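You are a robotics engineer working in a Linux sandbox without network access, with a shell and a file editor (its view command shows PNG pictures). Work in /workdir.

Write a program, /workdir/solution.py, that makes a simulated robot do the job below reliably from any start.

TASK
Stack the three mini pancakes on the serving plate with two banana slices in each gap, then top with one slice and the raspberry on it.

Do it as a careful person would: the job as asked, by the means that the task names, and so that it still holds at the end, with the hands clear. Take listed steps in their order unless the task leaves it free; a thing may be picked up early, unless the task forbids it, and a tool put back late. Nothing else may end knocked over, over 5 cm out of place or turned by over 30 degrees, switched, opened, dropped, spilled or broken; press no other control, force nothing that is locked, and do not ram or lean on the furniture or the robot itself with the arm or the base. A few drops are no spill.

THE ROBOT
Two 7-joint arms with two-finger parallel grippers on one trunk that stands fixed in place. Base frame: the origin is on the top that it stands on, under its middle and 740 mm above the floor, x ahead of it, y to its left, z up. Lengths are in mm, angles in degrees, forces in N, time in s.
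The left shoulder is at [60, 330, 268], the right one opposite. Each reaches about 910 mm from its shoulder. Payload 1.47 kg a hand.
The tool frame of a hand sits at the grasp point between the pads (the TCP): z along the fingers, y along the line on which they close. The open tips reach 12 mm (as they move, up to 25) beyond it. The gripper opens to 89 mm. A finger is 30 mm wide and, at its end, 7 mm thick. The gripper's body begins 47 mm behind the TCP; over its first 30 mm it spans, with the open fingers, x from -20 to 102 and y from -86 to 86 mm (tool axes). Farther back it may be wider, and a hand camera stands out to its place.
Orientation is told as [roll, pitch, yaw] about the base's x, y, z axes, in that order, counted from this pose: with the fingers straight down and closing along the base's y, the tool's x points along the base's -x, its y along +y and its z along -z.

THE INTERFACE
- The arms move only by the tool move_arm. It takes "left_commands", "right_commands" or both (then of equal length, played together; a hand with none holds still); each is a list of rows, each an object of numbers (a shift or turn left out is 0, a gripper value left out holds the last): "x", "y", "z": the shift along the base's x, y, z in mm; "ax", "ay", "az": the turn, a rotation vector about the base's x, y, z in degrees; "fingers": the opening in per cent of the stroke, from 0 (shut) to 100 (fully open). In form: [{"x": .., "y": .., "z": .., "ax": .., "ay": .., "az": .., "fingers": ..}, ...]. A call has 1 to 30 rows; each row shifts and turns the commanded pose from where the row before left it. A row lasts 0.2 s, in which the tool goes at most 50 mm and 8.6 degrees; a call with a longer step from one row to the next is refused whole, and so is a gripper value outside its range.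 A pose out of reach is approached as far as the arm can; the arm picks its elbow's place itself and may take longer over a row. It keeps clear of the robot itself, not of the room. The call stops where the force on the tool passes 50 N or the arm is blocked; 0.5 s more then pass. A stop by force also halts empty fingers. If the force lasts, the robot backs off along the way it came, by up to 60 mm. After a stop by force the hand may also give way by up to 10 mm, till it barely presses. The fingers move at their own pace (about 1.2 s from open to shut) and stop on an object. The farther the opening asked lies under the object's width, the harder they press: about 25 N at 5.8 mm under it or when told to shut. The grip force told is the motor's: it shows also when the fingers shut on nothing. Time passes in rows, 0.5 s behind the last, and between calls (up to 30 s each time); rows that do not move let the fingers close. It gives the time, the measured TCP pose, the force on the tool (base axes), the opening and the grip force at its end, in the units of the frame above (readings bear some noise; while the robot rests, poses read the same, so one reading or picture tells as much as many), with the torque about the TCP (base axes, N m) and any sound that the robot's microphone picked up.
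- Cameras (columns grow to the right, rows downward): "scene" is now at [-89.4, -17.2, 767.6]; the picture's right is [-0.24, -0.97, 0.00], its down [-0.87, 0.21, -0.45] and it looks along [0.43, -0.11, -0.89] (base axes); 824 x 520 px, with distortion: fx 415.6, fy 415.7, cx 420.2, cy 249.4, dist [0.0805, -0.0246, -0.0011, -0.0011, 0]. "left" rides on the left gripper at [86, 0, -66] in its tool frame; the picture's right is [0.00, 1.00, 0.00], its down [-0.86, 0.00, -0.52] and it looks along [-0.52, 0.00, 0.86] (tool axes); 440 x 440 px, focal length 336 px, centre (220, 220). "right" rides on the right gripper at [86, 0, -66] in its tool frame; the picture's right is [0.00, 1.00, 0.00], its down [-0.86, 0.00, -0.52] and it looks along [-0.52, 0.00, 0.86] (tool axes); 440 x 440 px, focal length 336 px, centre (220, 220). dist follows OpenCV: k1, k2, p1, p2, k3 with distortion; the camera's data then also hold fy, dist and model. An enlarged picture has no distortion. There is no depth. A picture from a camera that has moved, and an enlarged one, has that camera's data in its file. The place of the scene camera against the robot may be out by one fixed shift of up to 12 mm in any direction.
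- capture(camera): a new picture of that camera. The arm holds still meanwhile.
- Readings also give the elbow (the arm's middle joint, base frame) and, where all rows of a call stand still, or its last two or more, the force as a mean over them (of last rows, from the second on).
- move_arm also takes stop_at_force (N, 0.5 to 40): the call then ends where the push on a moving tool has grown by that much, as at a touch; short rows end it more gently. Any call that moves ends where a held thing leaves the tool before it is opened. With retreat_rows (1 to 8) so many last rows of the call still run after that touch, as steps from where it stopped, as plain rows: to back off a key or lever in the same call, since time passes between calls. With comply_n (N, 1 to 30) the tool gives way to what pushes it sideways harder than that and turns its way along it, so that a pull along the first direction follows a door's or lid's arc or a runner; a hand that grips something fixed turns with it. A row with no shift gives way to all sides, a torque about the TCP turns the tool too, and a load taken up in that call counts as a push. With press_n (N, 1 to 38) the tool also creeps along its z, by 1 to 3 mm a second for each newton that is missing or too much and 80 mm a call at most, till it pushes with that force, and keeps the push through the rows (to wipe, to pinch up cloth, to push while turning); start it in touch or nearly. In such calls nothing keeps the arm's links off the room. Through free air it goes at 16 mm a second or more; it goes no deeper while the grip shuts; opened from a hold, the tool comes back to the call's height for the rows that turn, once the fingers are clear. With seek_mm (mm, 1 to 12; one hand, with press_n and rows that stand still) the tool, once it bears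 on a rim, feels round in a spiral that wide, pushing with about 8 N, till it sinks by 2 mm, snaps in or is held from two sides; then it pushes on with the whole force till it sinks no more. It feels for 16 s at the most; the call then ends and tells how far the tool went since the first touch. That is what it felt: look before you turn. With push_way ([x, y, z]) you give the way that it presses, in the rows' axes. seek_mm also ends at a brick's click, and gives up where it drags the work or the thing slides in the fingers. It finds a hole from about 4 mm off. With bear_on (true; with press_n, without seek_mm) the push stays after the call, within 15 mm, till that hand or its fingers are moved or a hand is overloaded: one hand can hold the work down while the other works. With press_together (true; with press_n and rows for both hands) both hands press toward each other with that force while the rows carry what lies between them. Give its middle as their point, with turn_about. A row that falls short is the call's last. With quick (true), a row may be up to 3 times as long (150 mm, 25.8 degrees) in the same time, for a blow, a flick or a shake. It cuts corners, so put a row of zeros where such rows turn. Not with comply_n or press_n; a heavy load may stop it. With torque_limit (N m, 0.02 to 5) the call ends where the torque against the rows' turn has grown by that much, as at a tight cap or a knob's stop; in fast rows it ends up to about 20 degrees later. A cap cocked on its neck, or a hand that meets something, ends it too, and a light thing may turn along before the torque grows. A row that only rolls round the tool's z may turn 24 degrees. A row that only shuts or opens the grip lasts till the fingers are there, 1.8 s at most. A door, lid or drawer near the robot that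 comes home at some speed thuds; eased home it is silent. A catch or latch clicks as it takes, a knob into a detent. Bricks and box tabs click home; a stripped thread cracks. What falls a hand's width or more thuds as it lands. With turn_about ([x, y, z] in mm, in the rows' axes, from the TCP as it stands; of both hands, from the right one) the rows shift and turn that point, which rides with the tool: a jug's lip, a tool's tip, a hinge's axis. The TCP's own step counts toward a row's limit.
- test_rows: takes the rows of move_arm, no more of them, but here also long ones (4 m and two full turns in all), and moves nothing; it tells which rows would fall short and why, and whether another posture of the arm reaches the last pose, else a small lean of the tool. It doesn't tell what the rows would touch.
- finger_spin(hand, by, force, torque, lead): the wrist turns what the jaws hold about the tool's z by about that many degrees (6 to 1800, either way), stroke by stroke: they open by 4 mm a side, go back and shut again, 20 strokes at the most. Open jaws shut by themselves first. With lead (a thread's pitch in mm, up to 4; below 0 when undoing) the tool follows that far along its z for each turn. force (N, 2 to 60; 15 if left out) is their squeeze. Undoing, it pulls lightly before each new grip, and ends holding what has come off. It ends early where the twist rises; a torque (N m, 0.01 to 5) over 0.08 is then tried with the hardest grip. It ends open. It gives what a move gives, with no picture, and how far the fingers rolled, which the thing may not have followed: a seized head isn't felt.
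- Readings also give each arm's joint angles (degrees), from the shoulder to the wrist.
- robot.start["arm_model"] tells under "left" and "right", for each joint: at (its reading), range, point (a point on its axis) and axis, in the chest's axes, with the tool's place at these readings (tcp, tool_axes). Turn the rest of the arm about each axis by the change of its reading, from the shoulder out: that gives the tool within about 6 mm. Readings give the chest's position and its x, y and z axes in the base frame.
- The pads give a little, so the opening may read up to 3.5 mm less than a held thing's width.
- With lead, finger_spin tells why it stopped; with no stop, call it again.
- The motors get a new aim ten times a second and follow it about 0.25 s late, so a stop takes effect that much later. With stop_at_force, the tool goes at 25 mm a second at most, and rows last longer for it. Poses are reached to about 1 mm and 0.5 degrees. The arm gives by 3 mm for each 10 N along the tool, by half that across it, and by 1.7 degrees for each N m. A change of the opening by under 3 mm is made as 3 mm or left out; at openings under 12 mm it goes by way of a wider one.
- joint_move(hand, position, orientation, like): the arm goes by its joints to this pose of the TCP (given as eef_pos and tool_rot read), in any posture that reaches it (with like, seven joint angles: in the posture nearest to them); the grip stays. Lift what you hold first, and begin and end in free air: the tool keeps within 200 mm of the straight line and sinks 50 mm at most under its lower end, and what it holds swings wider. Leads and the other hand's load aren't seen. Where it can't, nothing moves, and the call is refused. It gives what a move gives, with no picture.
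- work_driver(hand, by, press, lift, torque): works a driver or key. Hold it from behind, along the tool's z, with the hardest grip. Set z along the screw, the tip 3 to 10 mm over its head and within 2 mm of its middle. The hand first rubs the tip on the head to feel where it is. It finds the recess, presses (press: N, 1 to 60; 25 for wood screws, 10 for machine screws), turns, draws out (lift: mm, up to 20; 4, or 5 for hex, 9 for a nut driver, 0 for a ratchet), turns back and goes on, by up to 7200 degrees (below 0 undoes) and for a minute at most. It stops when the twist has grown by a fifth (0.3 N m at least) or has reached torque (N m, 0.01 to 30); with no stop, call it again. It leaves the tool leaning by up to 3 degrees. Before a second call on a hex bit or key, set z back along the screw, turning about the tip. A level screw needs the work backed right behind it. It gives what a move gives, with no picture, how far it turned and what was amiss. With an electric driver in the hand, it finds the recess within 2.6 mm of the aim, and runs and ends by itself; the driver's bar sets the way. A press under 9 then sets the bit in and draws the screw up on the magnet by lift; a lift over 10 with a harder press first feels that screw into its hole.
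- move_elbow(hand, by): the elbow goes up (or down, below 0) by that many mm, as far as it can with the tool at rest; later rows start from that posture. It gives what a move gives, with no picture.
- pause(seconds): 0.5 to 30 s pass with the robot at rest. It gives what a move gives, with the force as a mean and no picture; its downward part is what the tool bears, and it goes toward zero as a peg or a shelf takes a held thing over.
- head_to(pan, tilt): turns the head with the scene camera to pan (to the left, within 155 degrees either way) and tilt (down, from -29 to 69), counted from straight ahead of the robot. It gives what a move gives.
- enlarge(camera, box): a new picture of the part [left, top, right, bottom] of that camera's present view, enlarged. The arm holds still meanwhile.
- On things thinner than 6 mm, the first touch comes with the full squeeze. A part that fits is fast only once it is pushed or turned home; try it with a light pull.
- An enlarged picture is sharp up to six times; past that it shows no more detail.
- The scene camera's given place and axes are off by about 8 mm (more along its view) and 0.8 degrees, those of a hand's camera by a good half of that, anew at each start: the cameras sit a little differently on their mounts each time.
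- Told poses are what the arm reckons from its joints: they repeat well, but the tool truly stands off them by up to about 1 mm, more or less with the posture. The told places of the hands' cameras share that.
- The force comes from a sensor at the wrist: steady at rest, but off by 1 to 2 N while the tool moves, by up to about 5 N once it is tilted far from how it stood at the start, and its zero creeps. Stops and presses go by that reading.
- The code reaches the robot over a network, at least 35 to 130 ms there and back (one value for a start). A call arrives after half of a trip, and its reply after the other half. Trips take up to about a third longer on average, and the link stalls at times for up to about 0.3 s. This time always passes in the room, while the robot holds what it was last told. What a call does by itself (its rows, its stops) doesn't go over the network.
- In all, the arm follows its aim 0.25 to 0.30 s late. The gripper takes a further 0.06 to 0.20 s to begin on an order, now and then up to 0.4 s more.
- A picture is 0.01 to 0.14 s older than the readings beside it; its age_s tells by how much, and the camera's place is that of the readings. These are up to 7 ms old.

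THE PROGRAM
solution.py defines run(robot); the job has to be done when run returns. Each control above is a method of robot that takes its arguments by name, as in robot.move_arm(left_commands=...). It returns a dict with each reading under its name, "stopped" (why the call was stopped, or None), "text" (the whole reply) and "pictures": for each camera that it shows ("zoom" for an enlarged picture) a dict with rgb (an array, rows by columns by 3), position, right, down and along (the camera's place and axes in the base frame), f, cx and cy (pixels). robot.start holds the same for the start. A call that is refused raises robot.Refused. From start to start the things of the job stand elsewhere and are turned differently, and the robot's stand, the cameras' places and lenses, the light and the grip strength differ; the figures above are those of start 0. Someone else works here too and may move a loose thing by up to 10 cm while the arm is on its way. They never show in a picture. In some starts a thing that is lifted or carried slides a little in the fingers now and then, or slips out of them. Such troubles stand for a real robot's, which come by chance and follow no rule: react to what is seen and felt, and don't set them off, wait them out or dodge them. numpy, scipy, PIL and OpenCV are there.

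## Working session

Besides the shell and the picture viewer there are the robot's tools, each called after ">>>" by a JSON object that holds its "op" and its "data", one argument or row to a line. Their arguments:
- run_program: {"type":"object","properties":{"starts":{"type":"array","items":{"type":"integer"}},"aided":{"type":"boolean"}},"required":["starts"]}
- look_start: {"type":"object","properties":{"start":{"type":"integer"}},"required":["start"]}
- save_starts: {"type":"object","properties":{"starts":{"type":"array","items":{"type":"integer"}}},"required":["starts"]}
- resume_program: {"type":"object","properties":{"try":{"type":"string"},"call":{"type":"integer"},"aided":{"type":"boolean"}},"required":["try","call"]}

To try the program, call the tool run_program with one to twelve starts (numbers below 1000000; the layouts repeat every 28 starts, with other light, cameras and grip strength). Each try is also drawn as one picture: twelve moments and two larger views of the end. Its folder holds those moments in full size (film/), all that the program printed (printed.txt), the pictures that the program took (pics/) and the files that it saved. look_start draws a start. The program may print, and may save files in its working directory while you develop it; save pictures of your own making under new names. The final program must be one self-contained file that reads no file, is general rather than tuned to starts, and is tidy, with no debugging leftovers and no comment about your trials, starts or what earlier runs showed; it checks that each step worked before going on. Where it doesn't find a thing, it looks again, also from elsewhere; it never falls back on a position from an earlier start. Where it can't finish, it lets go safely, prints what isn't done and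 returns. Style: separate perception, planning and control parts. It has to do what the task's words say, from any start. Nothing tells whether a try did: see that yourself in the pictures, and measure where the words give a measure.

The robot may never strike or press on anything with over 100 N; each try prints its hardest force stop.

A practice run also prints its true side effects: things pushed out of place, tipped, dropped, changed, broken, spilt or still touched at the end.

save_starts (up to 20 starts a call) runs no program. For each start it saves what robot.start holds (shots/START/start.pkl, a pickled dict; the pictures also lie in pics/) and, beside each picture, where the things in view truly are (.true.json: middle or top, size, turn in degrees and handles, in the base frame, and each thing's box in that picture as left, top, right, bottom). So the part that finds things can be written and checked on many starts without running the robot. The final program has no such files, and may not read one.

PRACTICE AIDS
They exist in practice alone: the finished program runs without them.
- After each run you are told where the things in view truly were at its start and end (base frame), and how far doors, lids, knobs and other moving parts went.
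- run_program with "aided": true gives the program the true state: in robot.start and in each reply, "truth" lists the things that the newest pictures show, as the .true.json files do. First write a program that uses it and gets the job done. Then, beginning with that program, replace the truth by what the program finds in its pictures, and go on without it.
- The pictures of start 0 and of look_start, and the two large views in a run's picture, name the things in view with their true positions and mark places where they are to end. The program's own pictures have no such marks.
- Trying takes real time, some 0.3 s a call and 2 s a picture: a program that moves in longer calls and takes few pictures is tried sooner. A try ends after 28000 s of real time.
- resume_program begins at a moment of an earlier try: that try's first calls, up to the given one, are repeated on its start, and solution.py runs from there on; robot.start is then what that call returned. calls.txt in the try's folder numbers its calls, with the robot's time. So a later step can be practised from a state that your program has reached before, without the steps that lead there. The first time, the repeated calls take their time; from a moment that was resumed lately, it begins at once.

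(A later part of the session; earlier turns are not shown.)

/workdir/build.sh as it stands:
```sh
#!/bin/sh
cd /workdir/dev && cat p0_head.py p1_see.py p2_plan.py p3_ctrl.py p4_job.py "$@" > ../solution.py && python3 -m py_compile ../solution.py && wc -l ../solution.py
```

```bash
cd /workdir && ./build.sh && wc -l solution.py && python3 -m py_compile solution.py && sed -n 1,420p solution.py
```

```text
1555 ../solution.py
1555 solution.py
"""Stacks three mini pancakes with banana slices between them and a raspberry on top.

Lengths are in mm, angles in degrees, forces in N; places are in the robot's base frame.
Parts: the things, the room and the hand's geometry, perception, planning, control, the job.
"""
from dataclasses import dataclass, field, replace
from itertools import cycle, product

import cv2
import numpy as np
from scipy import ndimage
from scipy.optimize import least_squares
from scipy.spatial.transform import Rotation

UP = np.array([0.0, 0.0, 1.0])


# ======================================================================================
# The things, the room and the hand's geometry
# ======================================================================================

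@dataclass(frozen=True)
class Kind:
    """A sort of round thing; its outline is true to within its `roughness`."""
    name: str
    radius: float
    height: float
    roughness: float = 1.6

    @property
    def width(self):
        return 2 * self.radius


PANCAKE = Kind("pancake", 29.0, 11.0)
SLICE = Kind("banana slice", 13.3, 10.0)
BERRY = Kind("raspberry", 10.2, 18.0, 2.4)
PLATE = Kind("plate", 85.0, 14.0)
RECIPE = [(PANCAKE, 1), (SLICE, 2), (PANCAKE, 1), (SLICE, 2), (PANCAKE, 1), (SLICE, 1), (BERRY, 1)]
STACK_TOLERANCE = 5.5       # how far from its place a thing of the stack may lie

# Circles, as (radius, height above the middle), that outline what a camera tells apart by colour.
RIMS = {PANCAKE: [(27.3, 5.5), (27.7, 3.2)], SLICE: [(13.4, 5.0), (13.4, -4.6)], BERRY: [(10.8, 0.0)],
        PLATE: [(85.0, 7.0)]}

WORK_AREA = np.array([[70.0, -740.0], [560.0, 740.0]])
BOARD_HALF = np.array([120.0, 430.0])
BOARD_TOP = 14.0
PLATE_FLOOR = 5.0           # the plate's well, above its foot
WELL_RADIUS = 55.0          # from here, the dish rises to its rim
CARD_GAP = 20.0             # the recipe card's foot stands at least this far behind the board
CARD_SLOPE = 0.7            # and the card leans back by this much per mm of height
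POST_RADIUS = 65.0          # of the arms' feet

STROKE = 89.0
FINGER_HALF = 15.0
CAMERA_PLACE = np.array([86.0, 0.0, -66.0])     # in the tool frame
CLEAR_RAY = np.array([-0.36, 0.0, 0.933])       # the middle of what the camera sees past the fingers


@dataclass(eq=False)
class Thing:
    kind: Kind
    centre: np.ndarray
    normal: np.ndarray = field(default_factory=UP.copy)

    @property
    def lean(self):
        return np.degrees(np.arccos(np.clip(self.normal[2], -1, 1)))

    @property
    def half_height(self):
        lean = np.radians(self.lean)
        return self.kind.height / 2 * abs(np.cos(lean)) + self.kind.radius * np.sin(lean)

    @property
    def top(self):
        return self.centre[2] + self.half_height

    @property
    def bottom(self):
        return self.centre[2] - self.half_height


def lying(kind, place, support):
    """A thing of this kind that lies flat at `place` on a support of that height."""
    return Thing(kind, np.array([place[0], place[1], support + kind.height / 2]))


@dataclass
class Board:
    centre: np.ndarray
    turn: float

    def local(self, points):
        offset = np.asarray(points)[..., :2] - self.centre
        return np.stack([offset @ heading(self.turn)[:2], offset @ heading(self.turn + 90)[:2]], -1)

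    def outside(self, points):
        """How far the points lie outside the board's outline (below 0: inside)."""
        over = np.abs(self.local(points)) - BOARD_HALF
        return np.linalg.norm(np.maximum(over, 0), axis=-1) + np.minimum(over.max(-1), 0)


@dataclass
class Scene:
    """What is known of the room."""
    board: Board
    plate: Thing
    posts: list
    loose: list = field(default_factory=list)
    layers: list = field(default_factory=list)
    troubles: list = field(default_factory=list)    # places at which taking a thing went wrong
    wanted_free: list = field(default_factory=list)  # places at which a thing blocks its neighbour

    @property
    def stacked(self):
        return [thing for layer in self.layers for thing in layer]

    @property
    def floor(self):
        return self.plate.bottom + PLATE_FLOOR

    def level(self, layer):
        """The height on which that layer of the recipe rests."""
        return self.floor + sum(kind.height for kind, _ in RECIPE[:layer])

    @property
    def next_layer(self):
        """The index of the layer to which the next thing belongs."""
        count = len(self.layers)
        return count - (count > 0 and len(self.layers[-1]) < RECIPE[count - 1][1])

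    def stack(self, thing):
        if self.next_layer == len(self.layers):
            self.layers.append([])
        self.layers[-1].append(thing)

    def twins(self, thing):
        """The entries for loose things that may well stand for the same thing."""
        return [other for other in self.loose if other.kind is thing.kind
                and apart(other.centre, thing.centre) < 1.3 * thing.kind.radius]

    def note(self, thing):
        """Lists a thing as loose, in place of older entries for it."""
        twins = self.twins(thing)
        self.loose = [other for other in self.loose if other not in twins] + [thing]

    def missing(self, kind):
        """How many things of that kind the stack still lacks."""
        return (sum(count for other, count in RECIPE if other is kind)
                - sum(thing.kind is kind for thing in self.stacked))

    def trouble(self, thing):
        return sum(apart(place, thing.centre) < 10.0 for place in self.troubles)

    def on_plate(self, thing):
        return apart(thing.centre, self.plate.centre) < PLATE.radius

    def in_the_way(self, thing):
        return self.on_plate(thing) or any(apart(place, thing.centre) < 10.0 for place in self.wanted_free)

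    def touching(self, thing, gap=0.0):
        """The other loose things whose outlines come that near to the thing's."""
        return [other for other in self.loose if other is not thing
                and apart(other.centre, thing.centre) < other.kind.radius + thing.kind.radius + gap]

    def dish(self, radius):
        """The height of the plate's dish at that distance from its middle."""
        return np.interp(radius, [WELL_RADIUS, PLATE.radius], [self.floor, self.plate.top])

    def in_dish(self, kind, place):
        """A thing of that kind as it would lie in the plate's dish at that place."""
        inner, outer = self.dish(apart(place, self.plate.centre) + np.array([-kind.radius, kind.radius]))
        slope = 0.0 if kind is BERRY else (outer - inner) / kind.width
        return replace(lying(kind, place, (inner + outer) / 2),
                       normal=unit(UP + heading(bearing(self.plate.centre - place)) * slope))

    def ground(self, points):
        """The height of the table, the board or the plate's dish under the points."""
        height = np.where(self.board.outside(points) < 0, BOARD_TOP, 0.0)
        radius = np.linalg.norm(np.asarray(points)[..., :2] - self.plate.centre[:2], axis=-1)
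        return np.where(radius < PLATE.radius, self.dish(radius), height)

    def clearance(self, points, but=(), level=None):
        """The least distance from the points to anything but the given things.
        What ends below `level` is left out, as it carries the thing worked on."""
        level = -1.0 if level is None else level + 2.0
        gaps = []
        if level < 0:
            gaps.append(points[:, 2])
        if level < BOARD_TOP:
            gaps.append(np.maximum(self.board.outside(points), points[:, 2] - BOARD_TOP))
        behind = self.board.local(points)[:, 0] - BOARD_HALF[0] - CARD_GAP
        gaps.append((points[:, 2] * CARD_SLOPE - behind) * 0.8)
        gaps += [np.linalg.norm(points[:, :2] - post, axis=1) - POST_RADIUS for post in self.posts]
        for thing in [self.plate] + self.loose + self.stacked:
            if thing in but or thing.top < level:
                continue
            radius = np.linalg.norm(points[:, :2] - thing.centre[:2], axis=1)
            over = points[:, 2] - (self.ground(points) if thing is self.plate else thing.top)
            if thing is self.plate and level > self.floor:
                over = np.where(radius < WELL_RADIUS, np.inf, over)
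            gaps.append(np.maximum(radius - thing.kind.radius, over))
        return min(gap.min() for gap in gaps)


@dataclass(frozen=True, eq=False)
class Pose:
    """A tool pose with a level closing line. The camera's side points to `azimuth`;
    a `tilt` above 0 leans the wrist to that side."""
    place: np.ndarray
    azimuth: float
    tilt: float = 0.0

    @property
    def axes(self):
        out, tilt = heading(self.azimuth), np.radians(self.tilt)
        x = out * np.cos(tilt) - UP * np.sin(tilt)
        z = -out * np.sin(tilt) - UP * np.cos(tilt)
        return np.column_stack([x, heading(self.azimuth - 90), z])

    def shifted(self, shift):
        return replace(self, place=self.place + shift)

    def raised(self, height):
        """The same pose, but at least at that height."""
        return self.shifted(UP * max(height - self.place[2], 0.0))


def heading(angle):
    return np.array([np.cos(np.radians(angle)), np.sin(np.radians(angle)), 0.0])


def bearing(vector):
    return np.degrees(np.arctan2(vector[1], vector[0]))


def wrap(angle):
    return (angle + 180.0) % 360.0 - 180.0


def unit(vector):
    return vector / np.linalg.norm(vector, axis=-1, keepdims=True)


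def apart(a, b):
    """The level distance between two places."""
    return float(np.hypot(a[0] - b[0], a[1] - b[1]))


def tip_reach(opening):
    """How far the finger tips stand beyond the TCP; they ride on links 55 mm long."""
    return np.sqrt(55.0 ** 2 - (opening / 2 - 9.0) ** 2) - 29.9


def finger_points(opening):
    """Points on the outline of both fingers' ends, in the tool frame."""
    tip, half = tip_reach(opening), opening / 2
    return np.array([(x, side * (half + out), tip - back)
                     for side in (-1, 1) for x in np.linspace(-FINGER_HALF, FINGER_HALF, 5)
                     for out, back in ((0, 0), (7, 0), (0, 12), (9, 12))])


def link_points(opening):
    """Points on the outline of the links that carry the fingers, in the tool frame."""
    tip, half = tip_reach(opening), opening / 2
    return np.array([(x, side * (half + out), tip - back) for side in (-1, 1) for x in (-17, 17)
                     for out, back in ((14, 25), (26, 42), (42, 60), (0, 42))])


def hand_points(opening):
    """Points on the outline of the rest of the hand and the wrist, in the tool frame."""
    camera = [(x, y, -47) for x in (40, 70, 102) for y in (-16, 16)]
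    body = [(radius * np.cos(a), radius * np.sin(a), z) for a in np.arange(8) * np.pi / 4
            for radius, z in ((28, -47), (55, -100), (60, -170), (75, -250))]
    return np.vstack([link_points(opening), camera, body])


# ======================================================================================
# Perception
# ======================================================================================

EDGE_STEP = 0.2             # the least drop in likeness that counts as a thing's edge
EDGE_COUNT = 48             # places round an outline where its edge is looked for
GLIMPSED = 0.25             # the support below which a thing counts as gone
SEEN = 0.5                  # from which it counts as seen where it is expected
SURE = 0.62                 # from which it counts as found anywhere
PLAIN = 0.8                 # and from which it leaves no doubt
CLEARLY = 0.08              # by this much more support, one fit beats another
CONTRAST = 0.4              # the least likeness by which a thing stands out from what is round it
SEARCH_MARGIN = 140.0       # things are looked for this far round the board
SPOKES = np.array([heading(angle)[:2] for angle in np.arange(0, 360, 3.75)])


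@dataclass
class Mount:
    """How a camera sits on its hand, in the tool frame, and how it shows white."""
    position: np.ndarray
    axes: np.ndarray
    white: np.ndarray = field(default_factory=lambda: np.zeros(3))

    def adjusted(self, change):
        return replace(self, position=self.position + change[:3],
                       axes=Rotation.from_rotvec(np.radians(change[3:6])).as_matrix() @ self.axes)


class View:
    """A hand camera's picture, with the pose and the opening of the hand that took it."""

    def __init__(self, picture, place, axes, opening, mount):
        self.rgb = cv2.GaussianBlur(np.asarray(picture["rgb"], np.float32), (0, 0), 0.8)
        self.focal, self.middle = picture["f"], np.array([picture["cx"], picture["cy"]]) - 0.5
        self.place, self.axes, self.opening, self.mount = place, axes, opening, mount
        self.clear = np.ones(self.rgb.shape[:2], np.uint8)
        fingers = np.vstack([finger_points(opening), link_points(opening)])
        for side in (-1, 1):
            corners = self.project(fingers[fingers[:, 1] * side > 0] @ axes.T + place)
            cv2.fillConvexPoly(self.clear, cv2.convexHull(corners.astype(np.int32)), 0)
        self.clear = cv2.erode(self.clear, np.ones((13, 13), np.uint8)).astype(np.float32)

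    @property
    def eye(self):
        return self.place + self.axes @ self.mount.position

    def project(self, points, mount=None):
        mount = mount or self.mount
        seen = ((points - self.place) @ self.axes - mount.position) @ mount.axes
        return self.middle + self.focal * seen[..., :2] / np.maximum(seen[..., 2:], 1.0)

    def on_level(self, pixels, height):
        """Where the sight lines of the pixels meet that height."""
        flat = (np.asarray(pixels, float) - self.middle) / self.focal
        rays = np.concatenate([flat, np.ones_like(flat[..., :1])], -1) @ (self.axes @ self.mount.axes).T
        return self.eye + rays * (height - self.eye[2]) / np.minimum(rays[..., 2:], -1e-3)

    def sees(self, points):
        return sample(self.clear, self.project(points)) > 0.5

    def colours(self):
        """Redness, yellowness and brightness of each pixel, as logarithms."""
        logs = np.log(self.rgb + 8.0) - self.mount.white.astype(np.float32)
        return logs[..., 0] - logs[..., 1], logs[..., 1] - logs[..., 2], logs.mean(-1)

    def likeness(self, kind):
        """A picture in which things of that kind stand out by about 1 from all else."""
        red, yellow, light = self.colours()
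        orange = red - 0.23 * yellow
        if kind is PLATE:
            return np.exp(light) / 110.0 - 2.0 * np.maximum(yellow, 0.0)
        if kind is SLICE:
            return light + 4.0 * np.minimum(yellow, 0.25) - 5.0 * np.clip(orange, 0.0, 0.3)
        lit = np.clip((light - 3.4) / 0.4, 0.0, 1.0)
        if kind is PANCAKE:     # where the red is overexposed, the yellow tells
            orange = np.where(self.rgb[..., 0] > 249.0, np.maximum(orange, yellow - 0.14), orange)
            return lit * np.clip((np.minimum(orange, yellow) - 0.09) / 0.12, 0.0, 1.0)
        return np.clip((red - yellow - 0.1) / 0.4, 0.0, 1.0)

    def coloured(self, kind):
        """The pixels whose colour a thing of that kind can have."""
        if kind is SLICE:
            red, yellow, _ = self.colours()
            return (yellow > 0.04) & (red - 0.23 * yellow < 0.13)
        return self.likeness(kind) > 0.4


def sample(image, pixels):
    """The image's values at a list or a grid of pixels; NaN outside."""
    grid = np.asarray(pixels, np.float32)
    if not grid.size:
        return np.zeros(grid.shape[:-1])
    values = cv2.remap(image, grid.reshape((1,) * (3 - grid.ndim) + grid.shape), None, cv2.INTER_LINEAR,
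                       borderMode=cv2.BORDER_CONSTANT, borderValue=np.nan)
    return values.reshape(grid.shape[:-1])


def level_grid(low, high, step, height):
    x, y = np.meshgrid(np.arange(low[0], high[0], step), np.arange(low[1], high[1], step), indexing="ij")
    return np.stack([x, y, np.full_like(x, height)], -1)


def from_above(view, image, grid):
    """The image laid out on a level grid; NaN where the view doesn't show it."""
    return np.where(view.sees(grid), sample(image, view.project(grid)), np.nan)


def shape(thing, eye):
    """Points whose outline is that of the part of the thing that has its kind's colour."""
    centre, normal = thing.centre, thing.normal * np.copysign(1.0, thing.normal @ (eye - thing.centre))
    if thing.kind is BERRY:     # it looks like a ball that sits a little low
        centre, normal = centre - 1.5 * UP, unit(eye - centre)
    across = unit(np.cross(normal, [0.6, 0.8, 0.0] if abs(normal[2]) > 0.5 else UP))
    rim = SPOKES @ np.array([across, np.cross(normal, across)])
    return np.vstack([centre + rim * radius + normal * height for radius, height in RIMS[thing.kind]])


def outline_of(view, points):
    """Evenly spaced pixels round the points, as the view shows them."""
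    hull = cv2.convexHull(view.project(points).astype(np.float32))[:, 0]
    hull = np.vstack([hull, hull[:1]])
    run = np.append(0.0, np.cumsum(np.linalg.norm(np.diff(hull, axis=0), axis=1)))
    marks = np.linspace(0.0, run[-1], EDGE_COUNT, endpoint=False)
    return np.column_stack([np.interp(marks, run, hull[:, k]) for k in (0, 1)])


def trace(view, image, points, reach):
    """Looks for the edge along the points' outline. Gives the edge's pixels and outward
    directions, and the number of places at which it should have shown."""
    outline = outline_of(view, points)
    along = unit(np.roll(outline, -1, 0) - np.roll(outline, 1, 0) + 1e-9)
    outward = np.column_stack([along[:, 1], -along[:, 0]])
    offsets = np.arange(-int(reach) - 4, int(reach) + 5)
    lines = outline[:, None] + outward[:, None] * offsets[:, None]
    profiles = np.where(sample(view.clear, lines) > 0.5, sample(image, lines), np.nan)
    drops = ndimage.correlate1d(profiles, np.array([2, 3, 2, 0, -2, -3, -2]) / 7.0, axis=1)[:, 3:-3]
    offsets = offsets[3:-3]
    shown = np.isfinite(drops[:, len(offsets) // 2])
    drops = np.nan_to_num(drops)
    best = 1 + np.argmax((drops * (1.0 - 0.4 * (offsets / reach) ** 2))[:, 1:-1], axis=1)
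    before, peak, after = (drops[np.arange(EDGE_COUNT), best + k] for k in (-1, 0, 1))
```

```bash
cd /workdir && sed -n 420,800p solution.py
```

```text
    before, peak, after = (drops[np.arange(EDGE_COUNT), best + k] for k in (-1, 0, 1))
    found = shown & (peak > EDGE_STEP) & (peak >= np.maximum(before, after))
    offset = offsets[best] + (after - before) / np.maximum(2 * (2 * peak - before - after), 1e-6)
    return (outline + outward * offset[:, None])[found], outward[found], int(shown.sum())


def misfit(pixels, edges):
    """How far the outline of the pixels stands outside each point of the edge."""
    points, outward, _ = edges
    return (pixels @ outward.T).max(0) - (points * outward).sum(1)


def has_colour(view, thing):
    """Whether the view shows the kind's colour inside the thing's outline."""
    inside = (shape(thing, view.eye) - thing.centre) * 0.6 + thing.centre
    shares = sample(view.coloured(thing.kind).astype(np.float32), view.project(inside[view.sees(inside)]))
    return shares.size > 20 and shares.mean() > 0.5


def stands_out(view, thing):
    """Whether the inside of the thing's outline is more like its kind than most of what is round it."""
    middle, image = view.project(thing.centre), view.likeness(thing.kind)
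    spokes = outline_of(view, shape(thing, view.eye)) - middle
    inner, outer = (values[np.isfinite(values)] for values in (sample(image, middle + spokes * k) for k in (0.4, 1.5)))
    return min(inner.size, outer.size) > 0 and np.median(inner) - np.percentile(outer, 60) > CONTRAST


@dataclass
class Match:
    """A thing as fitted to views: the share of its outline that showed where it should."""
    thing: Thing
    support: float


def fit(views, make, spread, reach):
    """Fits the thing `make(change)` to the views. `spread` tells how large each part of the
    change may well be, and `reach` how many mm from the first outline the edge may lie."""
    change = np.zeros(len(spread))
    kind = make(change).kind
    images = [view.likeness(kind) for view in views]
    for width in (reach, max(reach / 2, 3.0), 3.0):
        thing = make(change)
        scales = [view.focal / np.linalg.norm(thing.centre - view.eye) for view in views]
        edges = [trace(view, image, shape(thing, view.eye), max(width * scale, 5.0))
                 for view, image, scale in zip(views, images, scales)]

        def errors(trial):
            moved = make(trial)
            return np.concatenate([misfit(view.project(shape(moved, view.eye)), edge) / scale
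                                   for view, edge, scale in zip(views, edges, scales)] + [trial / spread])

        change = least_squares(errors, change, loss="cauchy", f_scale=width / 3, x_scale=spread,
                               max_nfev=12, ftol=1e-4).x
    thing = make(change)
    near = np.abs(errors(change)[:-len(spread)]) < max(kind.roughness, 3.0 / max(scales))
    shown = max(sum(edge[2] for edge in edges), EDGE_COUNT / 3)
    return Match(thing, float(near.sum() / shown) if any(has_colour(view, thing) for view in views) else 0.0)


def fit_level(views, thing, reach):
    """Fits a thing's place, its height and lean being known."""
    return fit(views, lambda change: replace(thing, centre=thing.centre + np.append(change, 0.0)),
               np.full(2, 30.0), reach)


def fit_free(views, thing, reach):
    """Fits a thing's place, height and lean."""
    across = unit(np.cross(thing.normal, [0.6, 0.8, 0.1]))
    ways = np.array([across, np.cross(thing.normal, across)])

    def make(change):
        normal = UP if thing.kind is BERRY else unit(thing.normal + change[3:] @ ways)
        return Thing(thing.kind, thing.centre + change[:3], normal * np.copysign(1.0, normal[2]))

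    return fit(views, make, np.array([30.0, 30.0, 30.0, 1.0, 1.0]), reach)


def find_plate(views):
    """The plate as the place that is most evenly brighter within its radius than outside."""
    step = 4.0
    grid = level_grid(*WORK_AREA, step, BOARD_TOP + PLATE.height)
    sums, counts = np.zeros(grid.shape[:2]), np.zeros(grid.shape[:2])
    for view in views:
        image = from_above(view, view.likeness(PLATE), grid)
        for spoke in SPOKES[::4]:
            inner, outer = (ndimage.shift(image, -np.round(spoke * (PLATE.radius + band) / step), order=0, cval=np.nan)
                            for band in (-11.0, 11.0))
            sums += np.nan_to_num(np.clip(inner - outer, -0.5, 0.5))
            counts += np.isfinite(inner - outer)
    scores = sums / (counts + 8.0)
    best = np.unravel_index(np.argmax(scores), scores.shape)
    if scores[best] < 0.25:
        return None
    return fit_level(views, lying(PLATE, grid[best], BOARD_TOP), 14.0).thing


def calibrate(views, plate):
    """Finds how the views' camera truly sits, from pictures of the empty plate.
    Gives that mount and the plate's match."""
    mount, change = views[0].mount, np.zeros(8)
    spread = np.array([6.0, 6.0, 6.0, 0.4, 0.4, 0.4, 30.0, 30.0])
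    images = [view.likeness(PLATE) for view in views]

    def rim(trial):
        return shape(replace(plate, centre=plate.centre + np.append(trial[6:], 0.0)), views[0].eye)

    for reach in (40.0, 14.0, 4.0):
        for view in views:
            view.mount = mount.adjusted(change)
        edges = [trace(view, image, rim(change), reach) for view, image in zip(views, images)]

        def errors(trial):
            points, tried = rim(trial), mount.adjusted(trial)
            return np.concatenate([misfit(view.project(points, tried), edge) for view, edge in zip(views, edges)]
                                  + [2.0 * trial / spread])

        change = least_squares(errors, change, loss="soft_l1", f_scale=1.5, x_scale=spread).x
    support = (np.abs(errors(change)[:-8]) < 2.0).sum() / max(sum(edge[2] for edge in edges), 1)
    plate = replace(plate, centre=plate.centre + np.append(change[6:], 0.0))
    dish = plate.centre + np.pad(SPOKES, ((0, 0), (0, 1))) * PLATE.radius * 0.6
    tones = np.array([np.concatenate([sample(view.rgb[..., k].copy(), view.project(dish)) for view in views])
                      for k in range(3)]).T
    white = np.log(np.nanmedian(tones[tones.max(1) <= max(np.nanpercentile(tones.max(1), 40), 235)], 0) + 8.0)
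    return replace(mount.adjusted(change), white=white - white.mean()), Match(plate, float(support))


def find_board(views):
    """The board as the outline that best parts grey from the warm wood round it."""
    grid = level_grid(*WORK_AREA, 2.0, BOARD_TOP)
    warmths = [from_above(view, np.clip(sum(view.colours()[:2]), -0.05, 0.25), grid) for view in views]
    warmth = np.fmax.reduce(warmths)
    outward = np.repeat([(1, 0), (-1, 0), (0, 1), (0, -1)], 30, axis=0)
    outline = BOARD_HALF * (outward + np.abs(outward[:, ::-1]) * np.tile(np.linspace(-0.85, 0.85, 30), 4)[:, None])

    def warmth_at(places):
        return sample(warmth, ((places - WORK_AREA[0]) / 2.0)[..., ::-1])

    best, span = np.array([*np.mean(WORK_AREA, 0), 0.0]), np.array([140.0, 320.0, 12.0])
    for step in (10.0, 3.0, 1.0):
        centres = level_grid(best[:2] - span[:2], best[:2] + span[:2] + step / 2, step, 0.0)[..., :2].reshape(-1, 1, 2)
        options = []
        for turn in best[2] + np.arange(-span[2], span[2] + step / 16, step / 8):
            axes = np.array([heading(turn)[:2], heading(turn + 90)[:2]])
            outer, inner = (warmth_at(centres + (outline + outward * band) @ axes)
                            for band in (step + 0.5, -step - 0.5))
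            scores = np.nan_to_num(outer - inner).mean(1)
            options.append((scores.max(), *centres[np.argmax(scores), 0], turn))
        score, *best = max(options)
        best, span = np.array(best), np.array([2 * step, 2 * step, step / 4])
        if step == 10.0 and score < 0.1:
            return None
    return Board(best[:2], best[2])


def spot(view, kind, height, low, high):
    """The places between two corners, at that height, where a patch of the kind's colour
    and about its size shows."""
    grid = level_grid(np.subtract(low, 2 * kind.width), np.add(high, 2 * kind.width), 1.0, height)
    image = from_above(view, view.likeness(kind), grid)
    shown = np.isfinite(image)
    if not shown.any():
        return []
    image = np.where(shown, image, np.nanmin(image)).astype(np.float32)
    side = int(1.6 * kind.width) | 1
    patches = cv2.morphologyEx(image, cv2.MORPH_TOPHAT, np.ones((side, side), np.uint8)) > 0.4
    patches &= from_above(view, view.coloured(kind).astype(np.float32), grid) > 0.5
    patches = ndimage.binary_fill_holes(patches)
    depth = cv2.distanceTransform(patches.astype(np.uint8), cv2.DIST_L2, 5)
    places = []
    while depth.max() > 0.3 * kind.radius and len(places) < 30:
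        middle = grid[np.unravel_index(np.argmax(depth), depth.shape)]
        part = (np.linalg.norm(grid - middle, axis=-1) < 1.4 * kind.radius) & (depth > 0)
        if part.sum() > 0.3 * np.pi * kind.radius ** 2:
            places.append(grid[part].mean(0))
        depth[part] = 0.0
    return [place for place in places if np.all(place[:2] > low) and np.all(place[:2] < high)]


def fit_held(view, held):
    """Fits a thing that should be between the fingers, where it may have slid and turned."""
    def make(change):
        turn = Rotation.from_rotvec([0.0, change[2], 0.0]).as_matrix()
        return Thing(held.kind, view.place + view.axes @ (held.centre + np.append(change[:2], 0.0)),
                     view.axes @ turn @ held.normal)

    return fit([view], make, np.array([6.0, 0.5, 0.1]), 8.0)


def fit_any(views, thing):
    """Fits a thing that may lie flat, lean or stand, trying each as a start."""
    leans = [] if thing.kind is BERRY else [(35, 90), (70, 60)]
    starts, pixel = [thing], views[0].project(thing.centre)
    for lean, azimuth in ((lean, azimuth) for lean, step in leans for azimuth in range(0, 360, step)):
        start = replace(thing, normal=heading(azimuth) * np.sin(np.radians(lean)) + UP * np.cos(np.radians(lean)))
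        starts.append(replace(start, centre=views[0].on_level(pixel, thing.bottom + start.half_height - 7.0)))
    return max((fit_free(views, start, 12.0) for start in starts), key=lambda match: match.support)


def fit_roughly(view, thing):
    """Fits a thing's place. If it may lean or stand, it gets the support that it has when free to."""
    match = fit_level([view], thing, 6.0)
    if not stands_out(view, match.thing):
        match.support = 0.0
    elif match.support < PLAIN:
        match.support = fit_any([view], match.thing).support
    return match


def resting(view, scene, kind, pixel):
    """A thing of that kind as it would lie on whatever shows at that pixel."""
    for under in scene.stacked[::-1]:
        place = view.on_level(pixel, under.top + kind.height / 2)
        if apart(place, under.centre) < under.kind.radius:
            return lying(kind, place, under.top)
    support = float(scene.ground(view.on_level(pixel, BOARD_TOP + kind.height / 2)))
    return lying(kind, view.on_level(pixel, support + kind.height / 2), support)


def find_things(view, scene):
    """Matches for all that looks like food in the view, but for the stack and the recipe card."""
    corners = view.on_level(2 * view.middle * list(product((0, 1), (0, 1))), BOARD_TOP)[:, :2]
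    low = np.maximum(corners.min(0), scene.board.centre - BOARD_HALF - SEARCH_MARGIN)
    high = np.minimum(corners.max(0), scene.board.centre + BOARD_HALF + SEARCH_MARGIN)
    matches = []
    for kind in (PANCAKE, SLICE, BERRY) if np.all(low < high) else ():
        for pixel in map(view.project, spot(view, kind, BOARD_TOP + kind.height / 2, low, high)):
            thing = resting(view, scene, kind, pixel)
            stacked = any(apart(view.on_level(pixel, other.centre[2]), other.centre) < kind.radius
                          for other in scene.stacked if other.kind is kind)
            if not stacked and scene.board.local(thing.centre)[0] < BOARD_HALF[0] + CARD_GAP:
                matches.append(fit_roughly(view, thing))
    return matches


def take_in(scene, views):
    """Brings the list of loose things up to date with what the views show from above."""
    known, scene.loose = scene.loose, []
    for thing in known:
        showing = [view for view in views if view.sees(shape(thing, view.eye)).all()]
        match = fit_level(showing, thing, 5.0) if showing else Match(thing, 1.0)
        if match.support >= SURE:
            scene.note(match.thing)

    def rank(match):
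        before = any(other.kind is match.thing.kind and apart(other.centre, match.thing.centre) < 10.0
                     for other in known)
        return match.support + 0.3 * (before - scene.trouble(match.thing))

    for match in sorted((match for view in views for match in find_things(view, scene)), key=rank, reverse=True):
        kind = match.thing.kind
        lacking = sum(thing.kind is kind for thing in scene.loose) < scene.missing(kind)
        if match.support >= (SURE if lacking else PLAIN) and not scene.twins(match.thing):
            scene.note(match.thing)


def lies_plainly(view, scene, thing):
    """Whether a view from above leaves no doubt that the thing lies flat on the board."""
    return (scene.board.outside(thing.centre) < -thing.kind.radius and not scene.touching(thing)
            and apart(thing.centre, scene.plate.centre) > PLATE.radius + thing.kind.radius
            and abs(thing.bottom - BOARD_TOP) < 0.5 and thing.lean == 0
            and fit_level([view], thing, 3.0).support >= PLAIN)


def locate(views, scene, thing):
    """Fits a thing whose height and lean are unknown; the first view shows it from above.
    It is taken to lie on a known support unless the views clearly show it otherwise."""
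    kind, pixel = thing.kind, views[0].project(thing.centre)
    supports = [0.0, BOARD_TOP] + [other.top for other in scene.touching(thing)]
    if scene.on_plate(thing):
        supports += [scene.level(layer) for layer in range(1, len(RECIPE))]
    guesses = [lying(kind, views[0].on_level(pixel, support + kind.height / 2), support) for support in supports]
    if scene.on_plate(thing):
        guesses[:2] = [scene.in_dish(kind, views[0].on_level(pixel, scene.plate.top))]
    plain = max((fit_level(views, guess, 8.0) for guess in guesses), key=lambda match: match.support)
    free = max((fit_any(views, start) for start in (plain.thing, fit_any(views[:1], guesses[0]).thing)),
               key=lambda match: match.support)
    if free.support < plain.support + CLEARLY:
        return plain
    if free.thing.lean < 6.0:
        free.thing.normal = UP.copy()
    return free


def still_there(view, thing):
    """Whether a close view shows the thing where it is believed to be."""
    match = fit_level([view], thing, 8.0)
    return match.support >= SEEN and apart(match.thing.centre, thing.centre) < 4.5


def has_moved(view, thing):
    """Whether a close view shows that the thing is gone, or off its place."""
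    match = fit_level([view], thing, 8.0)
    return match.support < GLIMPSED or apart(match.thing.centre, thing.centre) > (4.5 if match.support >= SURE else 8.0)


def follow_plate(scene, views):
    """Finds the plate anew, and with it what it bears. Gives how far it has moved, or None."""
    match = fit_level(views, scene.plate, 12.0)
    if match.support < SURE:
        plate = find_plate(views)
        match = fit_level(views, plate, 4.0) if plate else match
    if match.support < SURE:
        return None
    shift = match.thing.centre - scene.plate.centre
    if np.linalg.norm(shift) > 3.0:
        for thing in [scene.plate] + scene.stacked:
            thing.centre = thing.centre + shift
    return float(np.linalg.norm(shift))


def review_stack(scene, views, expected):
    """Adds the expected thing to the stack if the views show it in its place, and takes off
    the list, from the top down, what they don't show in its place."""
    match = fit_level(views, expected, 12.0) if expected else None
    if match and match.support >= SEEN:
        if apart(match.thing.centre, expected.centre) > STACK_TOLERANCE:
            scene.note(match.thing)
            return
        scene.stack(match.thing)
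    while scene.layers:
        layer = scene.layers.pop()
        matches = [fit_level(views, thing, 8.0) for thing in layer]
        kept = [match.thing for match, thing in zip(matches, layer)
                if match.support >= SEEN and apart(match.thing.centre, thing.centre) <= STACK_TOLERANCE]
        if kept:
            scene.layers.append(kept)
            return

# ======================================================================================
# Planning
# ======================================================================================

TIP_GAP = 1.5               # the finger tips stay this far above the underside of what they take
SET_GAP = 0.6               # a thing is let go this far above its support
HOVER = 32.0                # height of the last look above a grasp or a place
LIFT = 40.0                 # a thing is lifted this far before it is looked at
TRAVEL_HEIGHT = 165.0       # an empty hand clears the finished stack at this height
CARRY_GAP = 20.0            # a held thing passes this far above all else
PAIR_SPACING = 30.0         # between the middles of the two slices of a gap
WRIST_LENGTH = 247.0
WIDE_MARGIN = 14.0          # by which the fingers open wider than the thing where there is room
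NARROW_MARGIN = 8.0         # and where there is little
MOST_SKEW = 2.6             # by which a leaning thing's rim may be higher at a pad than at its middle


@dataclass
class Transfer:
    """How one arm takes a thing and where it sets it down."""
    arm: object
    pick: Pose
    opening: float
    place: Pose
    cost: float


def grasp_pose(thing, azimuth, tilt):
    """The pose in which the pads hold the thing across its middle, with their lowest corner
    just above its underside."""
    axes = Pose(thing.centre, azimuth, tilt).axes
    across = unit(np.cross(thing.normal, axes[:, 1]))
    slant = np.degrees(np.arctan2(-axes[:, 0] @ thing.normal, -axes[:, 2] @ thing.normal))
    side, share = (1.0 if slant >= 0 else -1.0), 1 - abs(slant) / 45
    corner = (thing.centre + thing.normal * (TIP_GAP - thing.kind.height / 2)
              + across * side * max(FINGER_HALF * share * abs(share), -7.0))
    tip = corner - axes[:, 0] * side * FINGER_HALF
    return Pose(tip - axes[:, 2] * tip_reach(thing.kind.width), azimuth, tilt)


def in_hand(thing, pose):
    """The thing as seen from the tool frame."""
    return Thing(thing.kind, pose.axes.T @ (thing.centre - pose.place), pose.axes.T @ thing.normal)


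def carried(held, pose):
    """Where a held thing is when the tool has that pose."""
    return Thing(held.kind, pose.place + pose.axes @ held.centre, pose.axes @ held.normal)


def setting_pose(held, target, azimuth, tilt):
    """The pose that brings a held thing just above the target's support, the fingers clear."""
    pose = Pose(np.zeros(3), azimuth, tilt)
```

```bash
cd /workdir && sed -n 800,1180p solution.py
```

```text
    pose = Pose(np.zeros(3), azimuth, tilt)
    thing = carried(held, pose)
    tips = (finger_points(held.kind.width) @ pose.axes.T)[:, 2].min()
    height = target.bottom + SET_GAP - min(thing.bottom, tips - 1.0)
    return pose.shifted(np.append(target.centre[:2] - thing.centre[:2], height))


def crowding(scene, pose, thing, opening, level):
    """The cost of how near the hand comes to other things; infinite where it would touch."""
    fingers = np.vstack([finger_points(opening), finger_points(thing.kind.width)]) @ pose.axes.T + pose.place
    hand = hand_points(opening) @ pose.axes.T + pose.place
    near = scene.clearance(fingers, [thing], level)
    wide = scene.clearance(hand, [thing])
    if near < 1.0 or wide < 3.0 or fingers[:, 2].min() < 1.0:
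        return np.inf
    return 12.0 / min(near, 12.0) - 1.0 + 50.0 / min(wide, 25.0) - 2.0


def strain(base, pose):
    """The cost of how awkward a pose is for the arm that stands at `base`, opposite the other one."""
    twist = abs(wrap(pose.azimuth - bearing(pose.place[:2] - base)))
    wrist = pose.place - pose.axes[:, 2] * WRIST_LENGTH
    stretch, room = apart(wrist, base), apart(wrist, base * [1, -1])
    if twist > 140 or not 150 < stretch < 715 or room < 190:
        return np.inf
    return ((twist / 90) ** 2 + (max(230 - stretch, 0) / 20) ** 2 + (max(stretch - 560, 0) / 70) ** 2
            + (max(290 - room, 0) / 35) ** 2)


def behind_stack(scene, point, pose):
    """Whether the stack hides the point from the camera of a hand in that pose."""
    sight = np.linspace(point, pose.place + pose.axes @ CAMERA_PLACE, 30)
    return any(place[2] < thing.top and apart(place, thing.centre) < thing.kind.radius + 8.0
               for place, thing in product(sight, scene.stacked))


def grasp_options(scene, base, thing):
    """The poses in which the pads would hold the thing by its rim, as (cost, pose)."""
    along = bearing(thing.normal if thing.lean > 0 else thing.centre - scene.plate.centre)
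    tilts = range(-30, 31, 10) if thing.lean > 0 else (0, 10, 20)
    for azimuth, tilt in product(along + np.arange(0, 360, 15), tilts):
        pose = grasp_pose(thing, azimuth, tilt)
        skew = abs(pose.axes[:, 1] @ thing.normal) * thing.kind.radius
        slant = np.degrees(np.arccos(np.clip(-pose.axes[:, 2] @ thing.normal, -1, 1)))
        cost = strain(base, pose) + slant / 10 + skew
        if skew < MOST_SKEW and np.isfinite(cost):
            yield cost + 3.0 * behind_stack(scene, thing.centre, pose.shifted(UP * HOVER)), pose


def pick_options(scene, base, thing):
    """The ways to take the thing, as (cost, pose, opening), cheapest first. Where it is
    hemmed in, the fingers open less and take it higher up or off its middle."""
    level = BOARD_TOP if thing.lean > 0 else thing.bottom
    grasps = list(grasp_options(scene, base, thing))
    for margin, lifts, offsets in ((WIDE_MARGIN, [0], [0]), (NARROW_MARGIN, [0, 1.5, 3], [0, -8, 8])):
        options, opening = [], thing.kind.width + margin
        for (cost, grasp), lift, offset in product(grasps, lifts, offsets):
            pose = grasp.shifted(thing.normal * lift + unit(np.cross(thing.normal, grasp.axes[:, 1])) * offset)
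            cost += lift + abs(offset) / 4 + crowding(scene, pose, thing, opening, level)
            if np.isfinite(cost):
                options.append((cost, pose, opening))
        if options:
            break
    return sorted(options, key=lambda option: option[0])


def turned_picks(scene, thing, pick):
    """Poses for further tries at a grip: turned a little about a thing that lies flat, where there is room."""
    poses = [Pose(thing.centre + Rotation.from_euler("z", turn, degrees=True).apply(pick.place - thing.centre),
                  pick.azimuth + turn, pick.tilt) for turn in (11.0, -6.0, 5.0)]
    costs = [crowding(scene, pose, thing, thing.kind.width + NARROW_MARGIN, thing.bottom) for pose in poses]
    return [pose if thing.lean == 0 and np.isfinite(cost) else pick for pose, cost in zip(poses, costs)]


def place_options(scene, base, held, target):
    """The ways to set a held thing down at the target, as (cost, pose), cheapest first."""
    level_tilt = np.degrees(np.arctan2(-held.normal[0], -held.normal[2]))
    tilt = float(np.clip(level_tilt, -45, 22))
    rest = abs(level_tilt - tilt)
    if rest > 50:
        return []
    options = []
    for azimuth in bearing(target.centre[:2] - base) + np.arange(-135, 136, 15):
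        pose = setting_pose(held, target, azimuth, tilt)
        cost = strain(base, pose) + rest / 10
        if np.isfinite(cost):
            cost += crowding(scene, pose, target, held.kind.width + NARROW_MARGIN, target.bottom)
        if np.isfinite(cost):
            options.append((cost, pose))
    return sorted(options, key=lambda option: option[0])


def transfers(scene, arms, thing, target):
    """The ways for any of the arms to bring the thing to the target, cheapest first."""
    found = []
    for arm in arms:
        placings = {}
        for cost, pick, opening in pick_options(scene, arm.base, thing)[:12]:
            held = in_hand(thing, pick)
            key = tuple(np.round(np.append(held.centre, held.normal), 2))
            if key not in placings:
                placings[key] = place_options(scene, arm.base, held, target)[:2]
            found += [Transfer(arm, pick, opening, place, cost + more) for more, place in placings[key]]
    return sorted(found, key=lambda transfer: transfer.cost)


def best_arm(scene, arms, thing, target):
    """The arm that is likely to move the thing: that of the best way to the target, else the nearest."""
    options = transfers(scene, arms, thing, target) if thing.kind is target.kind else []
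    return options[0].arm if options else min(arms, key=lambda arm: apart(arm.base, thing.centre))


def free_spot(scene, thing, bases):
    """A clear place on the board near the thing, in easy reach of the arms that stand at `bases`."""
    others = [other for other in scene.loose + [scene.plate] if other is not thing]

    def cost(place):
        room = min(apart(place, other.centre) - other.kind.radius for other in others) - thing.kind.radius
        reach = sum(max(260 - apart(place, base), apart(place, base) - 480, 0) for base in bases)
        return apart(place, thing.centre) + 15 * max(45 - room, 0) + 3 * reach

    board = scene.board
    places = [board.centre + heading(board.turn)[:2] * a + heading(board.turn + 90)[:2] * b
              for a in np.linspace(-1, 1, 9) * (BOARD_HALF[0] - 55)
              for b in np.linspace(-1, 1, 39) * (BOARD_HALF[1] - 55)]
    return lying(thing.kind, min(places, key=cost), BOARD_TOP)


def pair_direction(scene):
    """The line for a gap's two slices that lets the arm nearest to the slices set them side by side."""
    slices = [thing.centre for thing in scene.loose if thing.kind is SLICE] or [scene.plate.centre]
    base = min(scene.posts, key=lambda post: apart(post, np.mean(slices, 0)))
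    return bearing(scene.plate.centre[:2] - base)


def next_target(scene, pair_line):
    """Where the next thing of the recipe belongs, or None when the stack is complete."""
    layers, index = scene.layers, scene.next_layer
    if index == len(RECIPE):
        return None
    kind, count = RECIPE[index]
    place = np.mean([thing.centre for thing in layers[index - 1]], 0) if index else scene.plate.centre
    if kind is PANCAKE and index:
        place = (place + layers[index - 2][0].centre) / 2
    if index < len(layers):
        first = layers[-1][0].centre
        place = first + heading(bearing(place - first)) * PAIR_SPACING
    elif count == 2:
        place = place + heading(pair_line) * PAIR_SPACING / 2
    return lying(kind, place, scene.level(index))


def next_thing(scene, kind):
    """The loose thing to move next: first what is in the way, then one of that kind."""
    in_the_way = [thing for thing in scene.loose if scene.in_the_way(thing) and scene.trouble(thing) < 3]
    return min(in_the_way or [thing for thing in scene.loose if thing.kind is kind], default=None,
               key=lambda thing: (scene.trouble(thing), apart(thing.centre, scene.plate.centre)))


def aimed_pose(point, azimuth, tilt, distance):
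    """The pose from which the hand's camera has a clear sight of the point, from that far."""
    axes = Pose(point, azimuth, tilt).axes
    return Pose(point - axes @ (CAMERA_PLACE + CLEAR_RAY * distance), azimuth, tilt)


def view_options(scene, base, point, twist, tilt, distance):
    """Poses like the wished one for a look at the point, the best first. The scene may be unknown."""
    options = []
    for turn, lean in product((0, -45, 45, -90, 90), (0, -10, 10, -20, 20, 30)):
        pose = aimed_pose(point, bearing(point[:2] - base) + twist + turn, tilt + lean, distance)
        cost = strain(base, pose) + abs(turn) / 30 + abs(lean) / 8
        hand = np.vstack([finger_points(STROKE), hand_points(STROKE)]) @ pose.axes.T + pose.place
        if np.isfinite(cost) and -25 <= pose.tilt <= 35 and (scene is None or scene.clearance(hand) > 15.0):
            options.append((cost + 4.0 * bool(scene and behind_stack(scene, point, pose)), pose))
    return [pose for _, pose in sorted(options, key=lambda option: option[0])]


def viewing_pose(pose, held, height=0.0):
    """A pose above a placing pose, at least at that height, from which the camera sees past the held thing."""
    back = (held.kind.radius + 22) * np.clip(1 - pose.tilt / 30, 0, 1)
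    return pose.shifted(UP * (HOVER + 10) - heading(pose.azimuth) * back).raised(height)


def over_the_top(start, goal):
    """The poses by which an empty hand gets from start to goal above all things."""
    return [start.raised(TRAVEL_HEIGHT), goal.raised(TRAVEL_HEIGHT), goal]


def skimming(scene, poses, held):
    """The same way, but at heights at which the held thing just clears all things."""
    places = np.array([pose.place for pose in poses])
    hang = max(max(pose.place[2] - carried(held, pose).bottom for pose in poses), tip_reach(held.kind.width))
    tops = [np.full(len(poses), BOARD_TOP + BERRY.height)]
    for thing in [scene.plate] + scene.loose + scene.stacked:
        off = np.linalg.norm(places[:, :2] - thing.centre[:2], axis=1) - thing.kind.radius
        tops.append(thing.top - np.maximum(off - 55.0, 0.0))
    ramps = [end[2] - np.linalg.norm(places[:, :2] - end[:2], axis=1) for end in places[[0, -1]]]
    heights = np.max([np.max(tops, 0) + CARRY_GAP + hang] + ramps, 0)
    return [pose.shifted(UP * (height - pose.place[2])) for pose, height in zip(poses, heights)]


def route(base, start, goal, twist, step):
    """Poses from start to goal: straight, but bent round the arm's foot, rising early and
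    sinking late. `twist` is the hand's turn against the arm at the start."""
    length = apart(start.place, goal.place)
    goal_twist = wrap(goal.azimuth - bearing(goal.place[:2] - base))
    keep_off = [min(apart(pose.place, base), 260.0) for pose in (start, goal)]
    rise = goal.place[2] - start.place[2]
    ramp = max(1 - 100 / max(length, 1.0), 0.4) if length > 20 else 1.0

    def pose_at(share):
        offset = start.place[:2] + share * (goal.place[:2] - start.place[:2]) - base
        if length > 20:
            offset = unit(offset) * max(np.linalg.norm(offset), np.interp(share, [0, 1], keep_off))
        height = np.interp(share, [0, ramp] if rise > 0 else [1 - ramp, 1], [0, rise])
        return Pose(np.append(base + offset, start.place[2] + height),
                    bearing(offset) + twist + share * (goal_twist - twist),
                    start.tilt + share * (goal.tilt - start.tilt))

    shares = np.linspace(0, 1, 61)
    poses = [pose_at(share) for share in shares]
    effort = np.cumsum([0] + [max(np.linalg.norm(b.place - a.place) / step,
                                  np.hypot(wrap(b.azimuth - a.azimuth), b.tilt - a.tilt) / 7.5)
                              for a, b in zip(poses, poses[1:])])
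    marks = np.linspace(0, effort[-1], max(int(np.ceil(effort[-1])), 1) + 1)[1:-1]
    return [pose_at(share) for share in np.interp(marks, effort, shares)] + [goal]



# ======================================================================================
# Control
# ======================================================================================

GRIP_STEP = 0.35            # the jaws bite hard once they are asked to go a millimetre too far
HOLDING_FORCE = {PANCAKE: 0.6, SLICE: 0.35, BERRY: 0.35}
FELT_FORCE = 0.18           # a mean grip force above this is more than noise
HARD_FORCE = 3.0            # a grip force above this is let off at once
TOUCH_FORCE = 2.5
REST_POSTURE = [-50.0, -20.0, 0.0, 135.0, 0.0, 65.0, 0.0]
TOOL_AT_ZERO = np.diag([-1.0, 1.0, -1.0])


class Setback(Exception):
    """A step didn't work out; the job looks again and goes on."""


class Arm:
    """One arm with its gripper and its camera."""

    def __init__(self, robot, side):
        self.robot, self.side, self.reading = robot, side, robot.start
        model, picture = robot.start["arm_model"][side], robot.start["pictures"][side]
        self.base = np.array(model["point"][0][:2], float)
        self.roll_sign = np.sign(model["axis"][-1][2])
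        self.outward = np.sign(self.base[1])
        self.rest = Pose(np.append(self.base, 260.0) + heading(50 * self.outward) * 310, 50 * self.outward)
        self.mount = Mount(self.axes.T @ (picture["position"] - self.pose.place),
                           self.axes.T @ np.column_stack([picture[name] for name in ("right", "down", "along")]))
        self.held = None
        self.blocked = False

    def call(self, control, **arguments):
        try:
            return getattr(self.robot, control)(**arguments)
        except self.robot.Refused as refusal:
            raise Setback(f"{control} was refused ({refusal})") from refusal

    def read(self, name):
        return self.reading[f"{self.side}_{name}"]

    @property
    def axes(self):
        return Rotation.from_euler("xyz", self.read("tool_rot"), degrees=True).as_matrix() @ TOOL_AT_ZERO

    @property
    def pose(self):
        axes = self.axes
        return Pose(np.array(self.read("eef_pos"), float), bearing(axes[:, 1]) + 90,
                    np.degrees(np.arctan2(-axes[2, 0], -axes[2, 2])))

    @property
    def twist(self):
        """The hand's turn against the arm, on the side to which the last joint is wound."""
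        wound = self.roll_sign * self.read("joint angles")[-1]
        return wound + wrap(self.pose.azimuth - bearing(self.pose.place[:2] - self.base) - wound)

    @property
    def swivel(self):
        """How far the upper arm is turned out of its plain posture."""
        return abs(self.read("joint angles")[2])

    def rows(self, poses):
        rows, place, axes = [], self.pose.place, self.axes
        for pose in poses:
            turn = np.degrees(Rotation.from_matrix(pose.axes @ axes.T).as_rotvec())
            rows.append(dict(zip(("x", "y", "z", "ax", "ay", "az"), map(float, (*(pose.place - place), *turn)))))
            place, axes = pose.place, pose.axes
        return rows

    def send(self, rows, **options):
        """Plays the rows; gives the reason why they were stopped, or None."""
        for first in range(0, len(rows), 30):
            self.reading = self.call("move_arm", **{f"{self.side}_commands": rows[first:first + 30]}, **options)
            if self.reading["stopped"]:
                return self.reading["stopped"]
        return None

    def legs(self, goals, step):
        """The poses that lead to each of the goals from the one before."""
        start, twist = self.pose, self.twist
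        for goal in goals:
            yield route(self.base, start, goal, twist, step)
            start, twist = goal, wrap(goal.azimuth - bearing(goal.place[:2] - self.base))

    def path(self, goals, step):
        return [pose for leg in self.legs(goals, step) for pose in leg]

    def reaches(self, goals):
        """Whether the arm could go through these poses from where it is."""
        per_leg = min(5, 30 // len(goals))
        poses = [pose for leg in self.legs(goals, 50.0) for pose in leg[::-int(np.ceil(len(leg) / per_leg))][::-1]]
        return "fall short" not in self.call("test_rows", **{f"{self.side}_commands": self.rows(poses)})["text"]

    def move(self, *goals, step=45.0, opening=None):
        """Goes through the poses in free air; the fingers take the opening once the first is reached."""
        legs = list(self.legs(goals, step))
        rows = self.rows([pose for leg in legs for pose in leg])
        if opening is not None:
            rows[len(legs[0]) - 1].update(finger_row(opening))
        stopped = self.send(rows)
        miss = np.linalg.norm(self.pose.place - goals[-1].place)
        self.blocked = bool(stopped) or miss > 6.0
        if self.blocked:
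            raise Setback(f"the {self.side} arm didn't arrive ({stopped or f'{miss:.0f} mm short'})")

    def settle(self, goal):
        """Goes to a pose nearby, and corrects what is left."""
        for _ in range(3):
            self.move(goal, step=15.0)
            if np.linalg.norm(self.pose.place - goal.place) < 0.6:
                break

    def lower(self, goal):
        """Goes slowly to the pose, as far as it can without pressing; gives the way left."""
        unloaded = np.array(self.read("force"))
        for _ in range(4):
            self.send(self.rows(self.path([goal], 2.0)), stop_at_force=TOUCH_FORCE)
            left = float(np.linalg.norm(self.pose.place - goal.place))
            if left < 2.0 or np.linalg.norm(self.read("force") - unloaded) > TOUCH_FORCE / 2:
                break
        return left

    def withdraw(self):
        """Parks the hand; from the far side of the table, it is first drawn back and up."""
        if self.pose.place[0] > 340.0 and not self.blocked:
            self.move(self.pose.shifted([330.0 - self.pose.place[0], 0.0, 0.0]).raised(300.0))
        self.park()

    def park(self):
        """Goes to the rest pose beside the board, and takes a plain posture there."""
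        if np.linalg.norm(self.pose.place - self.rest.place) > 10.0:
            self.move(*over_the_top(self.pose, self.rest), opening=STROKE)
        if self.swivel > 30.0:
            self.reading = self.call("joint_move", hand=self.side, position=list(self.read("eef_pos")),
                                     orientation=list(self.read("tool_rot")), like=REST_POSTURE)

    def open(self, opening):
        self.held = None
        for _ in range(3):
            if not self.send([finger_row(opening), {}, {}]):
                break

    def grip_force(self, count):
        """The mean of so many readings of the grip force."""
        forces = []
        for _ in range(count):
            self.send([{}])
            forces.append(self.read("finger_force"))
        return float(np.mean(forces))

    def feel(self, opening):
```

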